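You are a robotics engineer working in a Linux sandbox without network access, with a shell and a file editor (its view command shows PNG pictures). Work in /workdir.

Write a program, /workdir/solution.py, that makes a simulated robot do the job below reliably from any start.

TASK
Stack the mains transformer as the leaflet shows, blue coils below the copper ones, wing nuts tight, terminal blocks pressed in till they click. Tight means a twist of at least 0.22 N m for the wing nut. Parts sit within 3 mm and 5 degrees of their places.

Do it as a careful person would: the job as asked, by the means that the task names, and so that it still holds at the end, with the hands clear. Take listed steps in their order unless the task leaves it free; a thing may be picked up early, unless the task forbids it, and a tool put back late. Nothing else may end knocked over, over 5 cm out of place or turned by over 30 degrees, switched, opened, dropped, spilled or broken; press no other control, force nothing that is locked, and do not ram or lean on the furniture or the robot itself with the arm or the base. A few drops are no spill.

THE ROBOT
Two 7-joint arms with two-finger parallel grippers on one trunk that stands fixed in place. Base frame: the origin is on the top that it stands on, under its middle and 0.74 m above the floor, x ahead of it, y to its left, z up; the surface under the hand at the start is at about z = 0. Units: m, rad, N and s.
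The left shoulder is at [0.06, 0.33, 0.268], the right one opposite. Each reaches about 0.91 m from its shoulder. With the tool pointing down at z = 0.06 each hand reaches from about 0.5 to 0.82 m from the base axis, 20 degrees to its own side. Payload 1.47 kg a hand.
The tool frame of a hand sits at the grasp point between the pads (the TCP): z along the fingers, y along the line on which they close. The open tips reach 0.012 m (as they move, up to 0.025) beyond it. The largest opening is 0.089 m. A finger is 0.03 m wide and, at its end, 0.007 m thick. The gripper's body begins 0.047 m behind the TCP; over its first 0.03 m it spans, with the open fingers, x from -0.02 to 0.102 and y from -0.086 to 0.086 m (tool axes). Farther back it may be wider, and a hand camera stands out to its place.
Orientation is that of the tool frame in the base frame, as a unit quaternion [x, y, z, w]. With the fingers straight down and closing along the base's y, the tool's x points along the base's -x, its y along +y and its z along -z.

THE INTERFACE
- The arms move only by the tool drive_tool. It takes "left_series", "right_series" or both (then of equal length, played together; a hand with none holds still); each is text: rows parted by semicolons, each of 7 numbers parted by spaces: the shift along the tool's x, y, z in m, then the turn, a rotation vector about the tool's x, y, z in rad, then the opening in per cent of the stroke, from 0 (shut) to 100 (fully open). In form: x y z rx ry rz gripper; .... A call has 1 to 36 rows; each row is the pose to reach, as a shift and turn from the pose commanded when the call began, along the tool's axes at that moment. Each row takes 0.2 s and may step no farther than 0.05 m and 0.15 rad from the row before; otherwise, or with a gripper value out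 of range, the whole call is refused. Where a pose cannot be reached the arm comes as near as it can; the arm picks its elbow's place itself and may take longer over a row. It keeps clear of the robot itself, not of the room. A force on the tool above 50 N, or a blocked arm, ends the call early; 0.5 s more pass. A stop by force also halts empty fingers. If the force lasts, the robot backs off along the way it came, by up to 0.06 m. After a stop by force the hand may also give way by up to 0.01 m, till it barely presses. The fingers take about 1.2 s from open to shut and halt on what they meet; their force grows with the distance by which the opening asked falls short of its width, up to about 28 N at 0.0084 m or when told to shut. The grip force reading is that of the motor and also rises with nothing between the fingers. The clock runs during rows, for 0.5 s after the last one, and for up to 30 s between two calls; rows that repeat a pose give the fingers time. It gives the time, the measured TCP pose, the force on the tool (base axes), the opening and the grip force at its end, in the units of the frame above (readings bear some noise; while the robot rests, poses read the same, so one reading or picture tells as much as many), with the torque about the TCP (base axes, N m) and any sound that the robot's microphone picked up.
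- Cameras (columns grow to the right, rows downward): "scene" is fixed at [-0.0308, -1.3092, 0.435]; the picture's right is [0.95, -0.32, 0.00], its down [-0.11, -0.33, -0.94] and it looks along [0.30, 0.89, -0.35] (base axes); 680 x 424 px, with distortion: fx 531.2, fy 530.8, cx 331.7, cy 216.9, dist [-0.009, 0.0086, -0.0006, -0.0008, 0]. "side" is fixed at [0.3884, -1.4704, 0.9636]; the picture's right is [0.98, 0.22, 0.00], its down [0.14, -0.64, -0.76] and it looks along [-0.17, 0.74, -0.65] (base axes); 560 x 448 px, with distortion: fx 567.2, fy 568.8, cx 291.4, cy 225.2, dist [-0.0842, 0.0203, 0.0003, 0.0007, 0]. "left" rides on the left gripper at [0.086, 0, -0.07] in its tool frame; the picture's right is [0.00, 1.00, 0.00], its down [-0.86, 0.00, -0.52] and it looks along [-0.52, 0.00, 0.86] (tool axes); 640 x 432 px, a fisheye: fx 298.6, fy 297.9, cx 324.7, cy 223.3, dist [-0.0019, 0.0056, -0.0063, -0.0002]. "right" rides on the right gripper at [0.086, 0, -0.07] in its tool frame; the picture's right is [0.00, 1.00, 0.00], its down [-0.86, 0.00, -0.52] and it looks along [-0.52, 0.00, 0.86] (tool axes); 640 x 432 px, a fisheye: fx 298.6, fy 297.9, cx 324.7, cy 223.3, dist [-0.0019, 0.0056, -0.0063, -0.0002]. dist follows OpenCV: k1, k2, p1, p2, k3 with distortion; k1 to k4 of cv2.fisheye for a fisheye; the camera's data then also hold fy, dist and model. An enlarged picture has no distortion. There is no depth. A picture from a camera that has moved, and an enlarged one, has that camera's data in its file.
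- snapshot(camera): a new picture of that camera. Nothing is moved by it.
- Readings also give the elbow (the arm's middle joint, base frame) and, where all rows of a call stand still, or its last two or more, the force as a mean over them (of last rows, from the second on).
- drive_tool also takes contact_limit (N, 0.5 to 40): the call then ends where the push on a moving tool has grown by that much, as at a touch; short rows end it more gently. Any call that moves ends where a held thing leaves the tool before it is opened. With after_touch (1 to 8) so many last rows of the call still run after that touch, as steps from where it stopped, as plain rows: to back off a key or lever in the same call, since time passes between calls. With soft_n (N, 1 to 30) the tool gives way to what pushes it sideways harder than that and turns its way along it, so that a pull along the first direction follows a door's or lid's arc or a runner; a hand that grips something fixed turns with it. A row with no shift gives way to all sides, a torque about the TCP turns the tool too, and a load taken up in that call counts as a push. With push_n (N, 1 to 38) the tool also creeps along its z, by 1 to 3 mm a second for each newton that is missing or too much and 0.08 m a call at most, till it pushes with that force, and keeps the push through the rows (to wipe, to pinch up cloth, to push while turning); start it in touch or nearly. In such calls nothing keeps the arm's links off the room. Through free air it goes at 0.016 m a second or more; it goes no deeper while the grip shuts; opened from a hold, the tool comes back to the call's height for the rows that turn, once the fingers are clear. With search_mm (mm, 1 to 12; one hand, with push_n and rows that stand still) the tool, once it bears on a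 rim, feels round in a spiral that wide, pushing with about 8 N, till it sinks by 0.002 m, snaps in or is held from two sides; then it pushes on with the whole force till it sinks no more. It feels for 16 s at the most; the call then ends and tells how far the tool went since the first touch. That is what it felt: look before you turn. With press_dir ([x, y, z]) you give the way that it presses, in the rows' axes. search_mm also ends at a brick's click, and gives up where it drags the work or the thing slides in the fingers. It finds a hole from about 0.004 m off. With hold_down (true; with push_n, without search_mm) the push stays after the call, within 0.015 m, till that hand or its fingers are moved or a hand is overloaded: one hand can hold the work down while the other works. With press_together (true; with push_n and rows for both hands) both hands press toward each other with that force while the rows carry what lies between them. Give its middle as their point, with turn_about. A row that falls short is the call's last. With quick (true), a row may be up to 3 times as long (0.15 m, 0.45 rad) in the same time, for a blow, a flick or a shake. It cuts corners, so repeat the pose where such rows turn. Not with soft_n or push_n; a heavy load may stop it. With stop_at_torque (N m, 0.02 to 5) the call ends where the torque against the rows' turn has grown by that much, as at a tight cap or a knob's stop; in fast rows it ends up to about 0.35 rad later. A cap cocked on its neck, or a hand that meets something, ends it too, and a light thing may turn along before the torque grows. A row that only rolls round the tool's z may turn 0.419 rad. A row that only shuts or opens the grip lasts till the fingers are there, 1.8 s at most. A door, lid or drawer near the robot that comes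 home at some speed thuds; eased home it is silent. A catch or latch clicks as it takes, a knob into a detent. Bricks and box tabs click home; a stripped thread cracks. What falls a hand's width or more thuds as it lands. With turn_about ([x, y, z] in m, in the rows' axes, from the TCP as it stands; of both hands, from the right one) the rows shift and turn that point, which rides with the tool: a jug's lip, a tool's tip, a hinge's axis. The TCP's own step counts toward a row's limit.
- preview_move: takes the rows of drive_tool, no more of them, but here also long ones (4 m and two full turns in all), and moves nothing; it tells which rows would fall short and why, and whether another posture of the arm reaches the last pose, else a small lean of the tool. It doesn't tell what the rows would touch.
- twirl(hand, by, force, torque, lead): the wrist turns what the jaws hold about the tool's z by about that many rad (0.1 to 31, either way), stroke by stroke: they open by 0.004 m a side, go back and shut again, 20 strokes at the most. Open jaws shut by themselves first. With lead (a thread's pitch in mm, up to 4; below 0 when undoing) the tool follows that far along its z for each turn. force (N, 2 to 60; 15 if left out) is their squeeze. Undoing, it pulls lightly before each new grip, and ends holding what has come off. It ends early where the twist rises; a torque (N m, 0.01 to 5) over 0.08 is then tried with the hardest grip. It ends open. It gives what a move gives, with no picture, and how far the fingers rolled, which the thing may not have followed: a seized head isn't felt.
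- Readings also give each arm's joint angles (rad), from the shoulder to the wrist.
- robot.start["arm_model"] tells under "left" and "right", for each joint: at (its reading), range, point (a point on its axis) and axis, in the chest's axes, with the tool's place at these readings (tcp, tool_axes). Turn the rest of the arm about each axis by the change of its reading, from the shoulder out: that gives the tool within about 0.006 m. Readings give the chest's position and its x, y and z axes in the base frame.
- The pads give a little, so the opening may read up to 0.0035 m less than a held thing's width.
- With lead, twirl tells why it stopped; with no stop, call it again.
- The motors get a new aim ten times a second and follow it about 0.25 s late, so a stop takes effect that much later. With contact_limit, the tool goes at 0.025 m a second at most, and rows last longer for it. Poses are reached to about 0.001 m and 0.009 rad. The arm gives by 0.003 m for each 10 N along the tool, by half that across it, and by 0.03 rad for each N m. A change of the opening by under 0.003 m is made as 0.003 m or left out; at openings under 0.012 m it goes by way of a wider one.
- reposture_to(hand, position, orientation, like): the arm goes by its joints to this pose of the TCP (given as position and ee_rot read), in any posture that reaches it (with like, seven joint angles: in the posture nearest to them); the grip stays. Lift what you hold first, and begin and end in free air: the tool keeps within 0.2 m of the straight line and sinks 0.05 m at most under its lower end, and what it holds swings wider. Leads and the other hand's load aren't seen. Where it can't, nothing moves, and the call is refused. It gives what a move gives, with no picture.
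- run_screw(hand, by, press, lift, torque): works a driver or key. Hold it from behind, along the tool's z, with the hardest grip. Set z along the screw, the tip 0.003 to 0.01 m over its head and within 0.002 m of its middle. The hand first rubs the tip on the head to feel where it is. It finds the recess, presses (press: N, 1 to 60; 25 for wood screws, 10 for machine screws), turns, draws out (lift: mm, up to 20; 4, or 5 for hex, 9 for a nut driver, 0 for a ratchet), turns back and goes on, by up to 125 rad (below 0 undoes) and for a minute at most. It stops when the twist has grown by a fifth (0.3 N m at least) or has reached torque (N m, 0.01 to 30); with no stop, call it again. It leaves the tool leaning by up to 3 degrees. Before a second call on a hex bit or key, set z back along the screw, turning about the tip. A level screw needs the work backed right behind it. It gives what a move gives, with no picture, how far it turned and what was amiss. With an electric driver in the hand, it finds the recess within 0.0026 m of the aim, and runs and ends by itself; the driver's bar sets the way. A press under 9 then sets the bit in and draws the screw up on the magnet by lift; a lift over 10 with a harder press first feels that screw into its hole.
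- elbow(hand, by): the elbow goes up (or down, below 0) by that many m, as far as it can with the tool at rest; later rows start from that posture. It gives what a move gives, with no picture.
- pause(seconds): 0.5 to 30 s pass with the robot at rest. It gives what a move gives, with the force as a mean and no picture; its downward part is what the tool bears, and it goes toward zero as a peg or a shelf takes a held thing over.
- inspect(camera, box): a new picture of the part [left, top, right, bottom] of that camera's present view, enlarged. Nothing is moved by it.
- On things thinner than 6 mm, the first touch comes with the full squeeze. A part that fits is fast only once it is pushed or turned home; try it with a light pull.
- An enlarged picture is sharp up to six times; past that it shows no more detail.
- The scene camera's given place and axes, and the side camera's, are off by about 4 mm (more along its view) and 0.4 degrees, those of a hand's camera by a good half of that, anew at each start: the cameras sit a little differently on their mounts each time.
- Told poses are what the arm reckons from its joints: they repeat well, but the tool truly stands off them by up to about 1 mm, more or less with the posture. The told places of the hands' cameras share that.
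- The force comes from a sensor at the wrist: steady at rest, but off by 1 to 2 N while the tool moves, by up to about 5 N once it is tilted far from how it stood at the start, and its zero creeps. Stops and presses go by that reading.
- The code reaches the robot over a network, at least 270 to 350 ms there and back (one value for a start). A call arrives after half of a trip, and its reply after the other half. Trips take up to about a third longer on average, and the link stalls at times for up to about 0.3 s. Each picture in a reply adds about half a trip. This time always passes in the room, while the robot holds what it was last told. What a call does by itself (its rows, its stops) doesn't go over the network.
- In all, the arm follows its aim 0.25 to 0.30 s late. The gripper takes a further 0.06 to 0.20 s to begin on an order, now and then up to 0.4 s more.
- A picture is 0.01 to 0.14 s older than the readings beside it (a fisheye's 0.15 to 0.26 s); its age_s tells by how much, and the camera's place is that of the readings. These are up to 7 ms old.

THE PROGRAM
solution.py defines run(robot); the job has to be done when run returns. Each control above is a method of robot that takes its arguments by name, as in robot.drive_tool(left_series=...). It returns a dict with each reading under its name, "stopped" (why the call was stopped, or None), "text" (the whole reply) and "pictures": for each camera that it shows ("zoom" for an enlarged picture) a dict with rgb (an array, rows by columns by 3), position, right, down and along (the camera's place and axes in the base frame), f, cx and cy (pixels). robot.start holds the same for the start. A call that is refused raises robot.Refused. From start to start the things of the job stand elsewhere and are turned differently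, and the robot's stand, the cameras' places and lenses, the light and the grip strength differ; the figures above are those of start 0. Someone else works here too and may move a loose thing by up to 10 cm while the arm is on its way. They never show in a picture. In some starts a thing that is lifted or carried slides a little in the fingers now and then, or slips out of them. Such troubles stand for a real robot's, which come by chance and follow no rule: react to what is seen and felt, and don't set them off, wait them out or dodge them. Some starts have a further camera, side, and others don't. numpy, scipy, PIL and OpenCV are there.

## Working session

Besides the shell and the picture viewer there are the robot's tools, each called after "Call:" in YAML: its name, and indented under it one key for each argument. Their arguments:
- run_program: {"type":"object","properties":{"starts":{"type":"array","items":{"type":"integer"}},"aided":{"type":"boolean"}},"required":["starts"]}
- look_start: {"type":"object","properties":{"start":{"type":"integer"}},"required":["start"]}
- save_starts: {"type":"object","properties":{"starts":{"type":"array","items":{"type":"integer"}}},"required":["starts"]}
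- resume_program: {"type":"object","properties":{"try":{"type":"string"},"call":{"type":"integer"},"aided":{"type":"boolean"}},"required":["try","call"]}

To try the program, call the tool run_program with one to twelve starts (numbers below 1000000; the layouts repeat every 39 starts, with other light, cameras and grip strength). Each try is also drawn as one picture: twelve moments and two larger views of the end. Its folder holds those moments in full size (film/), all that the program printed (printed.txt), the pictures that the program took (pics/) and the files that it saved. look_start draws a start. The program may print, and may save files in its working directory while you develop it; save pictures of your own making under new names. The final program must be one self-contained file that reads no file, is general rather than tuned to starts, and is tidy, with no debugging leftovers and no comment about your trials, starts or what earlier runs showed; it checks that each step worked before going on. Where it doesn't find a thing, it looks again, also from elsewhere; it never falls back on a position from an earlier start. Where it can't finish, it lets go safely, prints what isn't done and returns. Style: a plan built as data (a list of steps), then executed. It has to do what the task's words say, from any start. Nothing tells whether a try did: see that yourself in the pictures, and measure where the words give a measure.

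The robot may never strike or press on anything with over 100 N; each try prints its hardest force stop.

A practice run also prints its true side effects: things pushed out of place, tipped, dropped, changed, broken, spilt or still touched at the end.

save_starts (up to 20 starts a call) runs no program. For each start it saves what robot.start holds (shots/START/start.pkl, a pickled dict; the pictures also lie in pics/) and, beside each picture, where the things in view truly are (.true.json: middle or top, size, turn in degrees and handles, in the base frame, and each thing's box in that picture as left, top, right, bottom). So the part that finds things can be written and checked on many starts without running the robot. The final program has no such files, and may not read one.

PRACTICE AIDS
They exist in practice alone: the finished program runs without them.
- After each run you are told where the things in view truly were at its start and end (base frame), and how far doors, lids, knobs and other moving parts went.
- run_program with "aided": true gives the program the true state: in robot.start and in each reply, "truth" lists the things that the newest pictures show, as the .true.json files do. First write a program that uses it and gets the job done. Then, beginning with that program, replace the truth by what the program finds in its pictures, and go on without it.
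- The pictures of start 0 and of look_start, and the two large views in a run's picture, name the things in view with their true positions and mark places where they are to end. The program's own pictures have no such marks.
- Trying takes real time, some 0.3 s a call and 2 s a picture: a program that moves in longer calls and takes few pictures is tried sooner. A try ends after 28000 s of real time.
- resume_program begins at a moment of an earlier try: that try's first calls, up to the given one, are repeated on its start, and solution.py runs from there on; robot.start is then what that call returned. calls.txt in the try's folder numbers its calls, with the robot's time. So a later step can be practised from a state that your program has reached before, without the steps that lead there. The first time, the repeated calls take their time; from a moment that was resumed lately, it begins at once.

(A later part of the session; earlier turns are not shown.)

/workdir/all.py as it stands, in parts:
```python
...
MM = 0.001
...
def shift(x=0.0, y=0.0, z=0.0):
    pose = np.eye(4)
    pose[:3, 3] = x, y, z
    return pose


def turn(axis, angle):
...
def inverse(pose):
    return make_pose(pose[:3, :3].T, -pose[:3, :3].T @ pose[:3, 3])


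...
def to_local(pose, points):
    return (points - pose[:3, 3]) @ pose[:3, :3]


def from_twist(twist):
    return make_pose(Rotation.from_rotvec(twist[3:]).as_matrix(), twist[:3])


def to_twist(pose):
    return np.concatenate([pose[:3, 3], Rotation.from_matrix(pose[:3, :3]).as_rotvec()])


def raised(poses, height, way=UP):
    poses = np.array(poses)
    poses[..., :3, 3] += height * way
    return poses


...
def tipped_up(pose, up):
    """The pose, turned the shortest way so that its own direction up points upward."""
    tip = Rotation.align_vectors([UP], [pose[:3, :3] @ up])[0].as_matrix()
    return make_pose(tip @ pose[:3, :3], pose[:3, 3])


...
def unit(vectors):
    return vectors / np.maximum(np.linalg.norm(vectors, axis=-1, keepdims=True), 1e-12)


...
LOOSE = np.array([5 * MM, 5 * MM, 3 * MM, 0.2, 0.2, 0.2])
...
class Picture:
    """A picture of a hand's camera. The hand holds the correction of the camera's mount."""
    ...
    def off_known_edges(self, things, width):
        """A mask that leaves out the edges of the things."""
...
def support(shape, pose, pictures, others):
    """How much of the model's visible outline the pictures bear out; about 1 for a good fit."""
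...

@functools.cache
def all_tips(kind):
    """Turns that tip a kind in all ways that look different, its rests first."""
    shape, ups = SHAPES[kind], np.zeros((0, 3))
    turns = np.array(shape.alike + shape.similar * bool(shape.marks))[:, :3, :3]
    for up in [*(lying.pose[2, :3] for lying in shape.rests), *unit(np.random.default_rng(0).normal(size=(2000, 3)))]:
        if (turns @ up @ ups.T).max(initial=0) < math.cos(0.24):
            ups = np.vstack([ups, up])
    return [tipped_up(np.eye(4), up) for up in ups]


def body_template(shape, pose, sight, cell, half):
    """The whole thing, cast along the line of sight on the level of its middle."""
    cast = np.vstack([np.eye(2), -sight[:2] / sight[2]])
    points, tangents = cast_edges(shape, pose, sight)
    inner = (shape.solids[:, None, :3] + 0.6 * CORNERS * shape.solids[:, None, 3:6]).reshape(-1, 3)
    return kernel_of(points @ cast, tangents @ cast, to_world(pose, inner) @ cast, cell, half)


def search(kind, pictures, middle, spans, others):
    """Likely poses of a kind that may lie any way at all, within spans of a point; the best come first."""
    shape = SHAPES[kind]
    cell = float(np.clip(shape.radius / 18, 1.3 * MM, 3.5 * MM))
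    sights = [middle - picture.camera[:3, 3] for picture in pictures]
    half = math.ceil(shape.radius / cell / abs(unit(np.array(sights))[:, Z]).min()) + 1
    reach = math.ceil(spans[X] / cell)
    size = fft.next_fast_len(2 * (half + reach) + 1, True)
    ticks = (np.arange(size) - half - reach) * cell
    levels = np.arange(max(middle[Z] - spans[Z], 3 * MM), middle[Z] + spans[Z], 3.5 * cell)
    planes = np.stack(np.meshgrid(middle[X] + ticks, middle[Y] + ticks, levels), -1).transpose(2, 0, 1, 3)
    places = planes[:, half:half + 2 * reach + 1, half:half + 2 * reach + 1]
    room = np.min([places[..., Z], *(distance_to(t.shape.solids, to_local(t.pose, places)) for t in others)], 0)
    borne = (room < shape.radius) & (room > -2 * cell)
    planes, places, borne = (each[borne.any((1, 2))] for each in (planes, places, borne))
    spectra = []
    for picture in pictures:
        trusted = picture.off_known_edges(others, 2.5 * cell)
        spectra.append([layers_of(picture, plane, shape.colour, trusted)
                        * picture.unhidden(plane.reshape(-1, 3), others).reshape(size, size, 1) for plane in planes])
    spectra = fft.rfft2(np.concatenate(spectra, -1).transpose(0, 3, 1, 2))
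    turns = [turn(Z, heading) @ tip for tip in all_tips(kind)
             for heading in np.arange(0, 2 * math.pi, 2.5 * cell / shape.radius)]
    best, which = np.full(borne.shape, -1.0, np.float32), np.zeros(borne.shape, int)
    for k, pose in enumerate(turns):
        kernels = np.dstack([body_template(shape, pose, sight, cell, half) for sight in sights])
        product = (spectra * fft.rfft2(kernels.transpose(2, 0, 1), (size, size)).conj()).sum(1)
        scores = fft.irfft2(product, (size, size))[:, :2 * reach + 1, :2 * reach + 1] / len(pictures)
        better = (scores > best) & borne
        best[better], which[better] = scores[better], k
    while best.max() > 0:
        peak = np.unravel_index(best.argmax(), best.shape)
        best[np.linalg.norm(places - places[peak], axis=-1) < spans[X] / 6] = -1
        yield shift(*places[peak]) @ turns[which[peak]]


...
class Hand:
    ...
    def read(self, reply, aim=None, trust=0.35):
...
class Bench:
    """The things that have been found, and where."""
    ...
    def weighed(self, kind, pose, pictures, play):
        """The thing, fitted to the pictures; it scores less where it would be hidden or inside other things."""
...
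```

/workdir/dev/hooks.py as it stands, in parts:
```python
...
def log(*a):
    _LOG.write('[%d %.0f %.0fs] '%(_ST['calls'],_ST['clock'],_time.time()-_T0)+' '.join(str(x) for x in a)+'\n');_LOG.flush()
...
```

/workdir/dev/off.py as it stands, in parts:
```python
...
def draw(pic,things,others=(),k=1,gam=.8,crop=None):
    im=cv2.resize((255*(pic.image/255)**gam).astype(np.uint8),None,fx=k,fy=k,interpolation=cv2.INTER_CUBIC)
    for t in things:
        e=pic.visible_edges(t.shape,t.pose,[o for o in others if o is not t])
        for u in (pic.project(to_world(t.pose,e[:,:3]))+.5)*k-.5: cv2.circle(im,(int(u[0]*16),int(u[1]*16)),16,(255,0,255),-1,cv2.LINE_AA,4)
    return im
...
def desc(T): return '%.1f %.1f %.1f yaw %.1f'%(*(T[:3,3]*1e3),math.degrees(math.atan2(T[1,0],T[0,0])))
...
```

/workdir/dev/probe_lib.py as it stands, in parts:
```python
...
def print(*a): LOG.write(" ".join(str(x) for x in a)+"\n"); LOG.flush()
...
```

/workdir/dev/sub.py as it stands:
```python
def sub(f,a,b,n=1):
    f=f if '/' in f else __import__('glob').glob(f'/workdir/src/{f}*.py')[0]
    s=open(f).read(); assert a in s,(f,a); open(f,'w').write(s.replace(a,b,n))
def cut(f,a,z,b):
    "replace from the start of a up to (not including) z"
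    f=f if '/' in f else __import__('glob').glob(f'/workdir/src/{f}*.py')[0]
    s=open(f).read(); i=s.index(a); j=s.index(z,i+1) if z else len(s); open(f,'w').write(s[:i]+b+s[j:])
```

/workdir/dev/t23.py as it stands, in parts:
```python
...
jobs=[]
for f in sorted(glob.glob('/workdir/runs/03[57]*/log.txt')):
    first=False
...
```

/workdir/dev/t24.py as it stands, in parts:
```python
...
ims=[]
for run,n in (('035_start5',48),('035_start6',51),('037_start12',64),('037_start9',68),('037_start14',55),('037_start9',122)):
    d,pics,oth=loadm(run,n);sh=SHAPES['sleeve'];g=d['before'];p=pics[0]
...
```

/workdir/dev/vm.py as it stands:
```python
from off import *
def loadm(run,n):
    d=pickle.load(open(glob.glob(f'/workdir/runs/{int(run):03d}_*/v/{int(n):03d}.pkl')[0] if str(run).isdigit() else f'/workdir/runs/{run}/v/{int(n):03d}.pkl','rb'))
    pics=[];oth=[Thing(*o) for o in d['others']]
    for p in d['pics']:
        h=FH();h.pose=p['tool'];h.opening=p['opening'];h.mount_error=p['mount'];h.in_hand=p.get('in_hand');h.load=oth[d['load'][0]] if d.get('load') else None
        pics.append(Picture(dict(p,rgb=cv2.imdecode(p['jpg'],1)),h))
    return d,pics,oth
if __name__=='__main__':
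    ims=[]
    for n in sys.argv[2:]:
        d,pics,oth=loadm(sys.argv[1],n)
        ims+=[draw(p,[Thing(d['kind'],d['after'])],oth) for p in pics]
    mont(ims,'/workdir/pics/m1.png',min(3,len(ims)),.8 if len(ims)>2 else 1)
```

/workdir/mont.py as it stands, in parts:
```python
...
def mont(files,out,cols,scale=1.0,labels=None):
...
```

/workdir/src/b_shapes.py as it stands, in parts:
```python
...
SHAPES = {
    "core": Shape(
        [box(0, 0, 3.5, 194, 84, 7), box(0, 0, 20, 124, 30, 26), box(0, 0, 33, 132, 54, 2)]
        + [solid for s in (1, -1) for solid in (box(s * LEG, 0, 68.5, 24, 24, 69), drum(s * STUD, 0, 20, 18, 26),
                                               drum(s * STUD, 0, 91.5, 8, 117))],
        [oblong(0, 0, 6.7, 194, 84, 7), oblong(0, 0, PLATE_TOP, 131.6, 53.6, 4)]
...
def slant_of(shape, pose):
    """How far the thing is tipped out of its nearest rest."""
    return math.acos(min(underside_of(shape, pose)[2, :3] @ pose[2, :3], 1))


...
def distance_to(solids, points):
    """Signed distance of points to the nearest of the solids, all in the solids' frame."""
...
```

```bash
cd /workdir/dev; python3 - <<'E'
from sub import *
# ---- vision
cut('c','@functools.cache\ndef all_tips','def body_template','''@functools.cache
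def all_tips(kind, spacing):
    """Turns that tip a kind in all ways that look different, its rests first."""
    shape, ups = SHAPES[kind], np.zeros((0, 3))
    turns = np.array(shape.alike + shape.similar * bool(shape.marks))[:, :3, :3]
    rests = [(lying.pose[2, :3], 0.1) for lying in shape.rests]
    for up, apart in rests + [(up, spacing) for up in unit(np.random.default_rng(0).normal(size=(2000, 3)))]:
        if (turns @ up @ ups.T).max(initial=0) < math.cos(apart):
            ups = np.vstack([ups, up])
    return [tipped_up(np.eye(4), up) for up in ups]


''')
sub('c','''def search(kind, pictures, middle, spans, others):''','''def search(kind, pictures, middle, spans, others, grain=1.0):''')
sub('c','''    cell = float(np.clip(shape.radius / 18, 1.3 * MM, 3.5 * MM))
    sights''','''    cell = grain * float(np.clip(shape.radius / 22, 1.3 * MM, 2.6 * MM))
    sights''')
sub('c','''    room = np.min([places[..., Z], *(distance_to(t.shape.solids, to_local(t.pose, places)) for t in others)], 0)
    borne = (room < shape.radius) & (room > -2 * cell)
''','''    gaps = np.array([places[..., Z], *(distance_to(t.shape.solids, to_local(t.pose, places)) for t in others)])
    bearers = [True, *(thing.kind not in ("robot", "leaflet") for thing in others)]
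    borne = (gaps[bearers].min(0) < min(shape.radius, 55 * MM)) & (gaps.min(0) > -2 * cell)
''')
sub('c','''    turns = [turn(Z, heading) @ tip for tip in all_tips(kind)
''','''    turns = [turn(Z, heading) @ tip for tip in all_tips(kind, 0.24 * grain ** 2)
''')
sub('c','''        product = (spectra * fft.rfft2(kernels.transpose(2, 0, 1), (size, size)).conj()).sum(1)
''','''        product = np.einsum("lcyx,cyx->lyx", spectra, fft.rfft2(kernels.transpose(2, 0, 1), (size, size)).conj())
''')
E
cat > t28.py <<'E'
from vm import *
import re,multiprocessing as mp
cases=[]
for f in sorted(glob.glob('/workdir/runs/03[57]*/log.txt')):
    run=f.split('/')[3];L=open(f).read()
    for m in re.finditer(r'SEARCH#(\d+) ([a-z ]+) \[',L):
        n=int(m.group(1));k=m.group(2)
        if k=='washer':continue
        x=re.search(r'LOCATE#%d .*-> \((\S+) (\S+) (\S+) .* s(\S+) '%(n+1),L)
        t=np.array([float(x.group(i)) for i in(1,2,3)])/1e3 if x else None
        if (run,n)==('037_start12',97): t=np.array([.377,-.283,.149])
        cases.append((run,n,k,t))
G=float(sys.argv[1])
def one(c):
    run,n,k,t=c;d,pics,oth=loadm(run,n);b=Bench();b.things=oth;t0=time.time()
    g=list(itertools.islice(search(k,pics,d['before'][:3,3],(.15,.15,.08),oth,G),6));t1=time.time()
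    W=[b.weighed(k,p,pics,LOOSE) for p in g]
    return '%s#%d %-11s %3.0fs+%.0f '%(run[1:].replace('_start','.'),n,k,t1-t0,time.time()-t1)+' '.join('%s%.2f'%('*' if t is not None and np.linalg.norm(w.pose[:3,3]-t)<.012 else '',w.score) for w in W)+(' '+desc(max(W,key=lambda w:w.score).pose) if t is None else '')
for o in mp.Pool(2).imap(one,cases): print(o,flush=True)
E
time OMP_NUM_THREADS=1 python3 t28.py 1.5
```

```text
35.7#115 nut          40s+1 *0.81 0.16 0.23 -0.02 0.33 -0.14
35.7#125 nut          38s+1 *0.27 0.13 0.23 -0.07 -0.08 0.01
35.8#24 blue coil     8s+1 *1.08 0.30 -0.41 0.45 0.03 -0.82
35.8#28 blue coil    15s+1 *1.06 0.20 -0.37 0.28 -0.54 -0.39
37.0#8 spacer       18s+1 *1.08 0.67 -0.46 -0.14 0.14 -0.32
37.11#76 sleeve        7s+1 *1.09 0.37 0.35 0.33 0.28 0.15
37.12#15 blue coil     6s+0 *1.08 -0.89 0.29 -0.79 -1.13 -0.85
37.12#93 bar           6s+1 *1.10 0.29 0.42 -0.41 -0.57 -0.28
37.12#97 bar          10s+1 0.23 0.24 -0.16 0.29 -0.08 0.27
37.13#28 blue coil    17s+1 *0.51 0.48 -0.85 -0.46 -0.42 -1.00
37.13#90 sleeve        8s+1 *1.02 0.39 0.37 -0.11 -0.10 0.07
37.15#43 yoke          6s+1 *0.89 0.47 -0.43 0.06 0.36 -0.61
37.2#21 blue coil     8s+1 *1.05 0.26 -0.42 0.15 0.34 0.28
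37.2#36 spacer       20s+1 *1.08 0.65 -0.70 -0.45 -0.23 -0.65
37.2#47 copper coil  13s+1 *1.09 -0.07 -0.59 -0.70 -0.67 -0.38
37.2#56 copper coil  12s+1 *1.10 -0.40 0.02 0.06 -0.65 -0.57
37.2#99 nut          32s+1 0.78 0.30 -0.09 -0.57 0.35 -0.08 336.8 -203.7 10.7 yaw 155.2
37.4#8 spacer       15s+1 *1.07 0.38 0.02 -0.39 -0.15 -0.58
37.9#20 blue coil     7s+1 *1.04 0.28 -0.55 0.36 -0.43 -0.42
37.9#47 copper coil   8s+1 *1.07 -0.68 -0.41 -0.34 -0.55 -0.01
37.9#111 sleeve        4s+1 *1.09 0.37 0.15 -0.78 0.23 0.03
real	2m39.404s
user	4m54.327s
sys	0m11.615s
```

```bash
cd /workdir/dev; cat > t29.py <<'E'
from vm import *
d,pics,oth=loadm('037_start12',97);b=Bench();b.things=oth
near=shift(.3761,-.2835,.166)@turn(Z,math.radians(-13))
W=[b.weighed('bar',raised(near,-h),pics,LOOSE) for h in np.arange(0,.05,.006)]
for w in W: print(desc(w.pose),'%.2f'%w.score,'%.1f'%math.degrees(slant_of(w.shape,w.pose)))
w=max(W,key=lambda w:w.score)
print([desc(p) for p in itertools.islice(search('bar',pics,w.pose[:3,3],[.024]*3,oth),3)])
mont([draw(p,[w],oth) for p in pics[:2]]+[(pics[0].image*pics[0].off_known_edges(oth,2.5*.0039)).astype(np.uint8)],'/workdir/pics/m1.png',3,.8)
E
python3 t29.py
```

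```text
377.3 -283.4 166.1 yaw -13.6 0.17 3.7
377.1 -282.3 158.3 yaw -12.5 0.14 14.7
377.2 -281.4 151.3 yaw -12.8 0.42 0.6
376.7 -282.5 146.0 yaw -13.1 0.43 10.4
376.2 -283.1 140.9 yaw -12.8 0.41 8.9
376.2 -283.0 139.8 yaw -12.8 0.40 5.0
376.1 -282.3 134.0 yaw -12.9 0.33 8.7
375.7 -282.8 126.1 yaw -13.7 -0.18 1.1
375.2 -283.1 117.7 yaw -13.4 -0.48 2.0
['381.9 -303.3 131.1 yaw -24.8', '376.7 -303.3 131.1 yaw -24.8', '376.7 -298.1 140.2 yaw -24.8']
```

View /workdir/pics/m1.png

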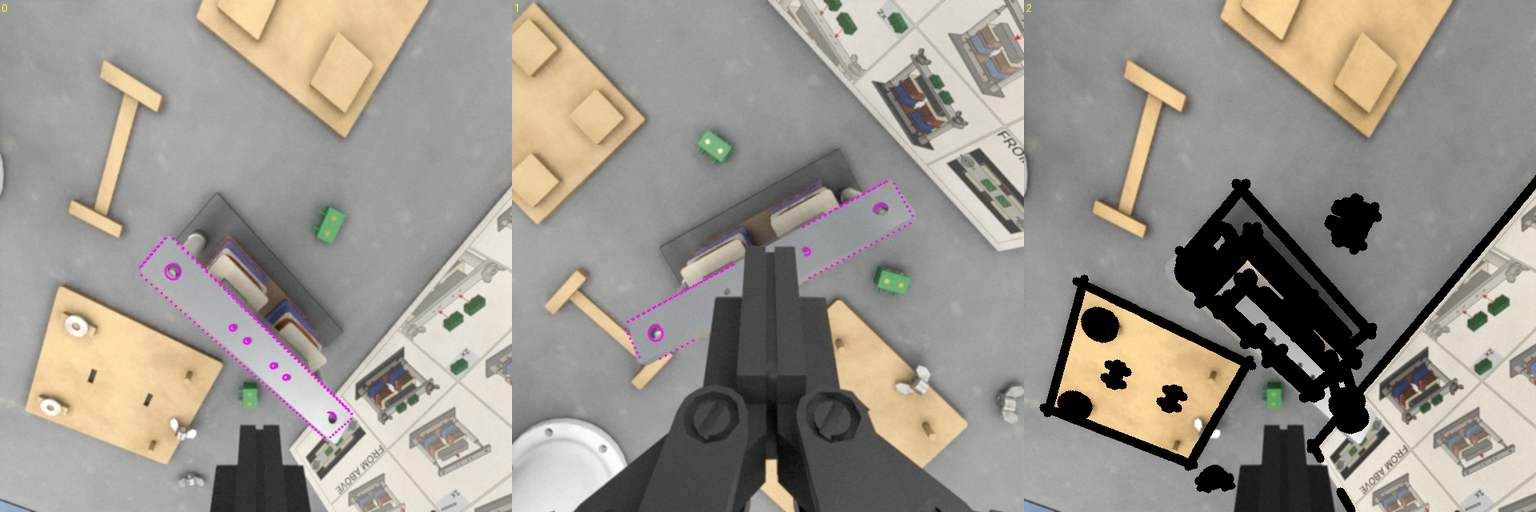

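```bash
cd /workdir/dev; cat > t29.py <<'E'
from vm import *
d,pics,oth=loadm('037_start12',97);b=Bench();b.things=oth
near=shift(.3761,-.2835,.148)@turn(Z,math.radians(-13))
W=[b.weighed('bar',near@turn(X,a)@turn(Y,c),pics,LOOSE) for a in(-.4,-.2,0,.2,.4) for c in(-.1,-.05,0,.05,.1)]
W.sort(key=lambda w:-w.score)
for w in W[:5]: print(desc(w.pose),'%.2f'%w.score,np.degrees(to_twist(inverse(near)@w.pose)[3:]),[round(support(w.shape,w.pose,[p],oth),2) for p in pics])
w=W[0]
mont([draw(p,[w],oth) for p in pics],'/workdir/pics/m1.png',2,1)
# search without the mask
Picture.off_known_edges=lambda s,t,w:np.ones((*s.image.shape[:2],1),np.float32)
for mid,sp,g in((near[:3,3],[.024]*3,1),(d['before'][:3,3],(.15,.15,.08),1.5)):
    print([(desc(p),round(b.weighed('bar',p,pics,LOOSE).score,2)) for p in itertools.islice(search('bar',pics,mid,sp,oth,g),4)])
E
python3 t29.py
```

```text
376.5 -283.1 145.7 yaw -12.8 0.49 [-19.83  -0.14   0.14] [0.6, 0.55, 0.45, 0.37]
376.6 -283.6 145.7 yaw -12.6 0.48 [-21.36   0.14   0.46] [0.57, 0.45, 0.47, 0.41]
376.7 -282.8 146.4 yaw -13.2 0.46 [-24.41   1.87   0.19] [0.72, 0.54, 0.39, 0.21]
376.7 -282.5 145.8 yaw -12.3 0.45 [-14.59  -1.99   0.45] [0.73, 0.49, 0.37, 0.22]
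376.6 -282.5 145.3 yaw -13.2 0.44 [-13.66   1.9   -0.  ] [0.7, 0.45, 0.4, 0.21]
[('378.7 -278.3 151.3 yaw 166.8', np.float64(0.42)), ('376.1 -283.5 151.3 yaw 165.0', np.float64(0.26)), ('378.7 -283.5 142.2 yaw 169.2', np.float64(0.39)), ('373.5 -283.5 142.2 yaw -14.4', np.float64(0.38))]
[('520.4 -295.2 16.7 yaw 91.3', np.float64(0.07)), ('524.3 -334.2 16.7 yaw 91.3', np.float64(0.09)), ('520.4 -248.4 16.7 yaw 91.3', np.float64(0.07)), ('516.5 -213.3 16.7 yaw 91.3', np.float64(0.07))]
```

View /workdir/pics/m1.png

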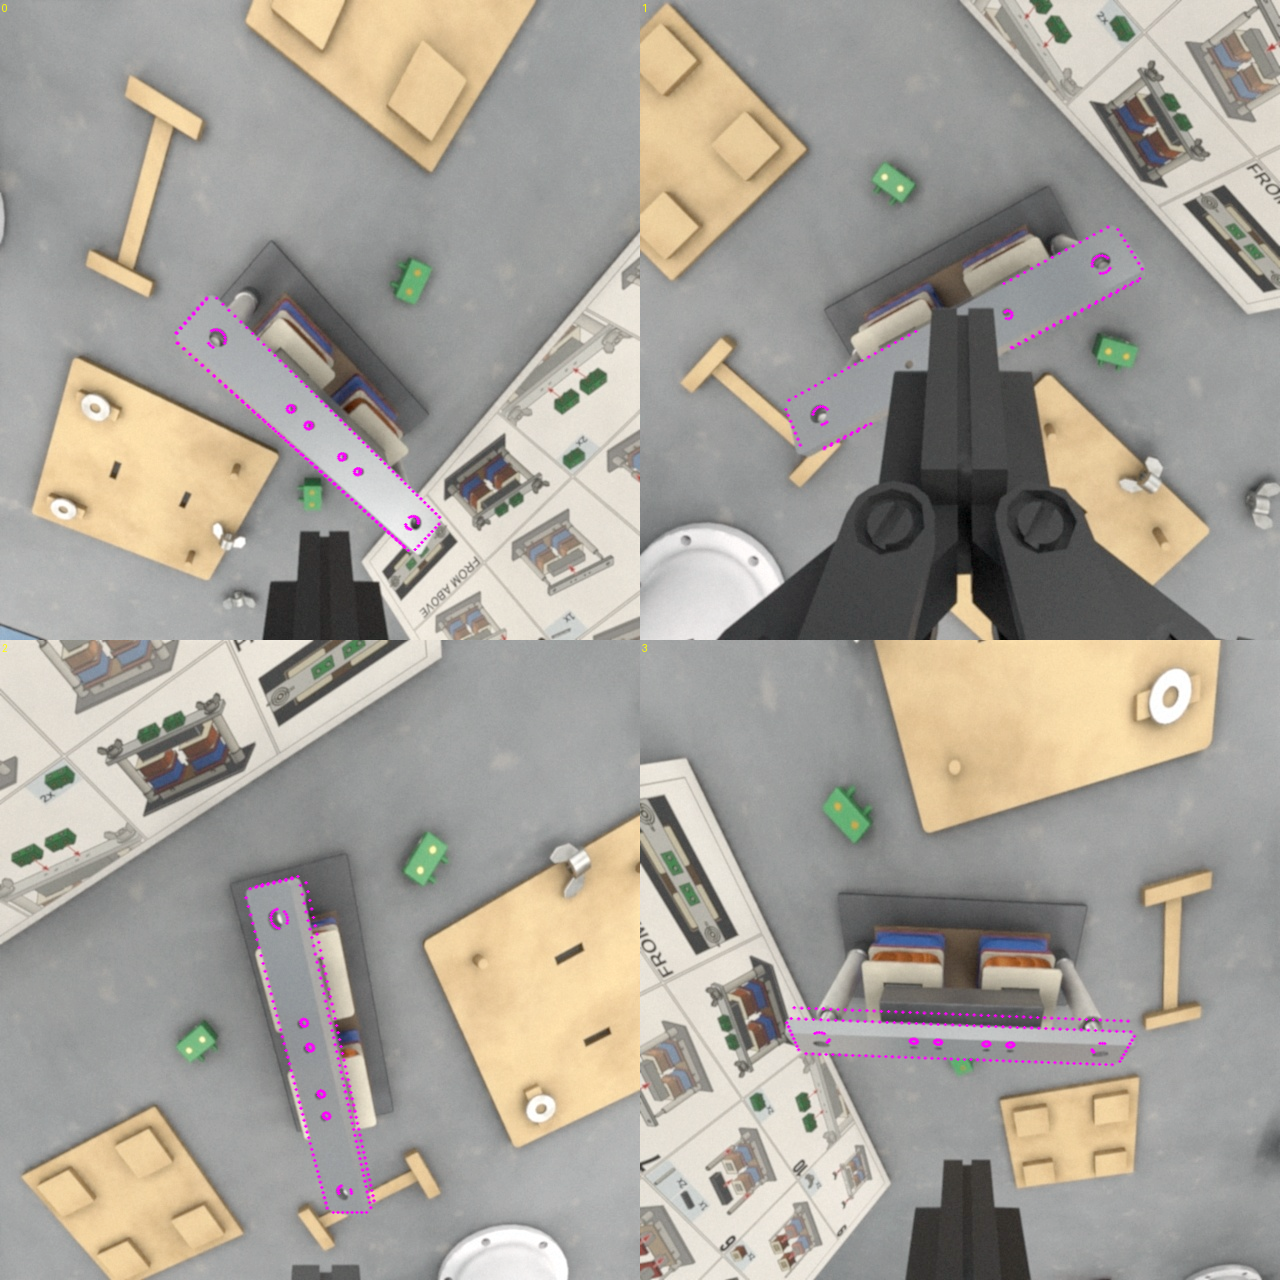

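```bash
cd /workdir/dev; cat > t29.py <<'E'
from vm import *
d,pics,oth=loadm('037_start12',97);b=Bench();b.things=oth
near=shift(.3761,-.2835,.148)@turn(Z,math.radians(-13))
for seed in range(3):
    rng=np.random.default_rng(seed);w=b.weighed('bar',near,pics,LOOSE);t0=time.time();h=[]
    for k in range(40):
        ext=(abs(w.shape.solids[:,:3])+w.shape.solids[:,3:6]).max(0);arm=np.hypot(ext[[1,0,0]],ext[[2,2,1]])
        c=b.weighed('bar',w.pose@from_twist(rng.normal(size=6)*3*MM/np.r_[1,1,1,arm]),pics,LOOSE)
        if c.score>w.score: w=c;h.append((k,round(float(c.score),2)))
    print(desc(w.pose),np.degrees(to_twist(inverse(near)@w.pose)[3:]),[round(support(w.shape,w.pose,[p],oth),2) for p in pics],h,time.time()-t0)
E
python3 t29.py
```

```text
376.9 -282.0 149.2 yaw -12.8 [-38.42  -0.15   0.2 ] [0.98, 0.72, 0.82, 0.85] [(0, 0.49), (3, 0.51), (26, 0.86)] 5.909517526626587
376.9 -282.0 149.3 yaw -12.8 [-38.38  -0.18   0.2 ] [0.98, 0.72, 0.82, 0.86] [(0, 0.86), (9, 0.86)] 6.0926833152771
376.9 -282.0 149.2 yaw -12.8 [-38.39  -0.16   0.2 ] [0.98, 0.72, 0.82, 0.86] [(0, 0.47), (2, 0.48), (3, 0.84), (5, 0.86)] 5.915219306945801
```

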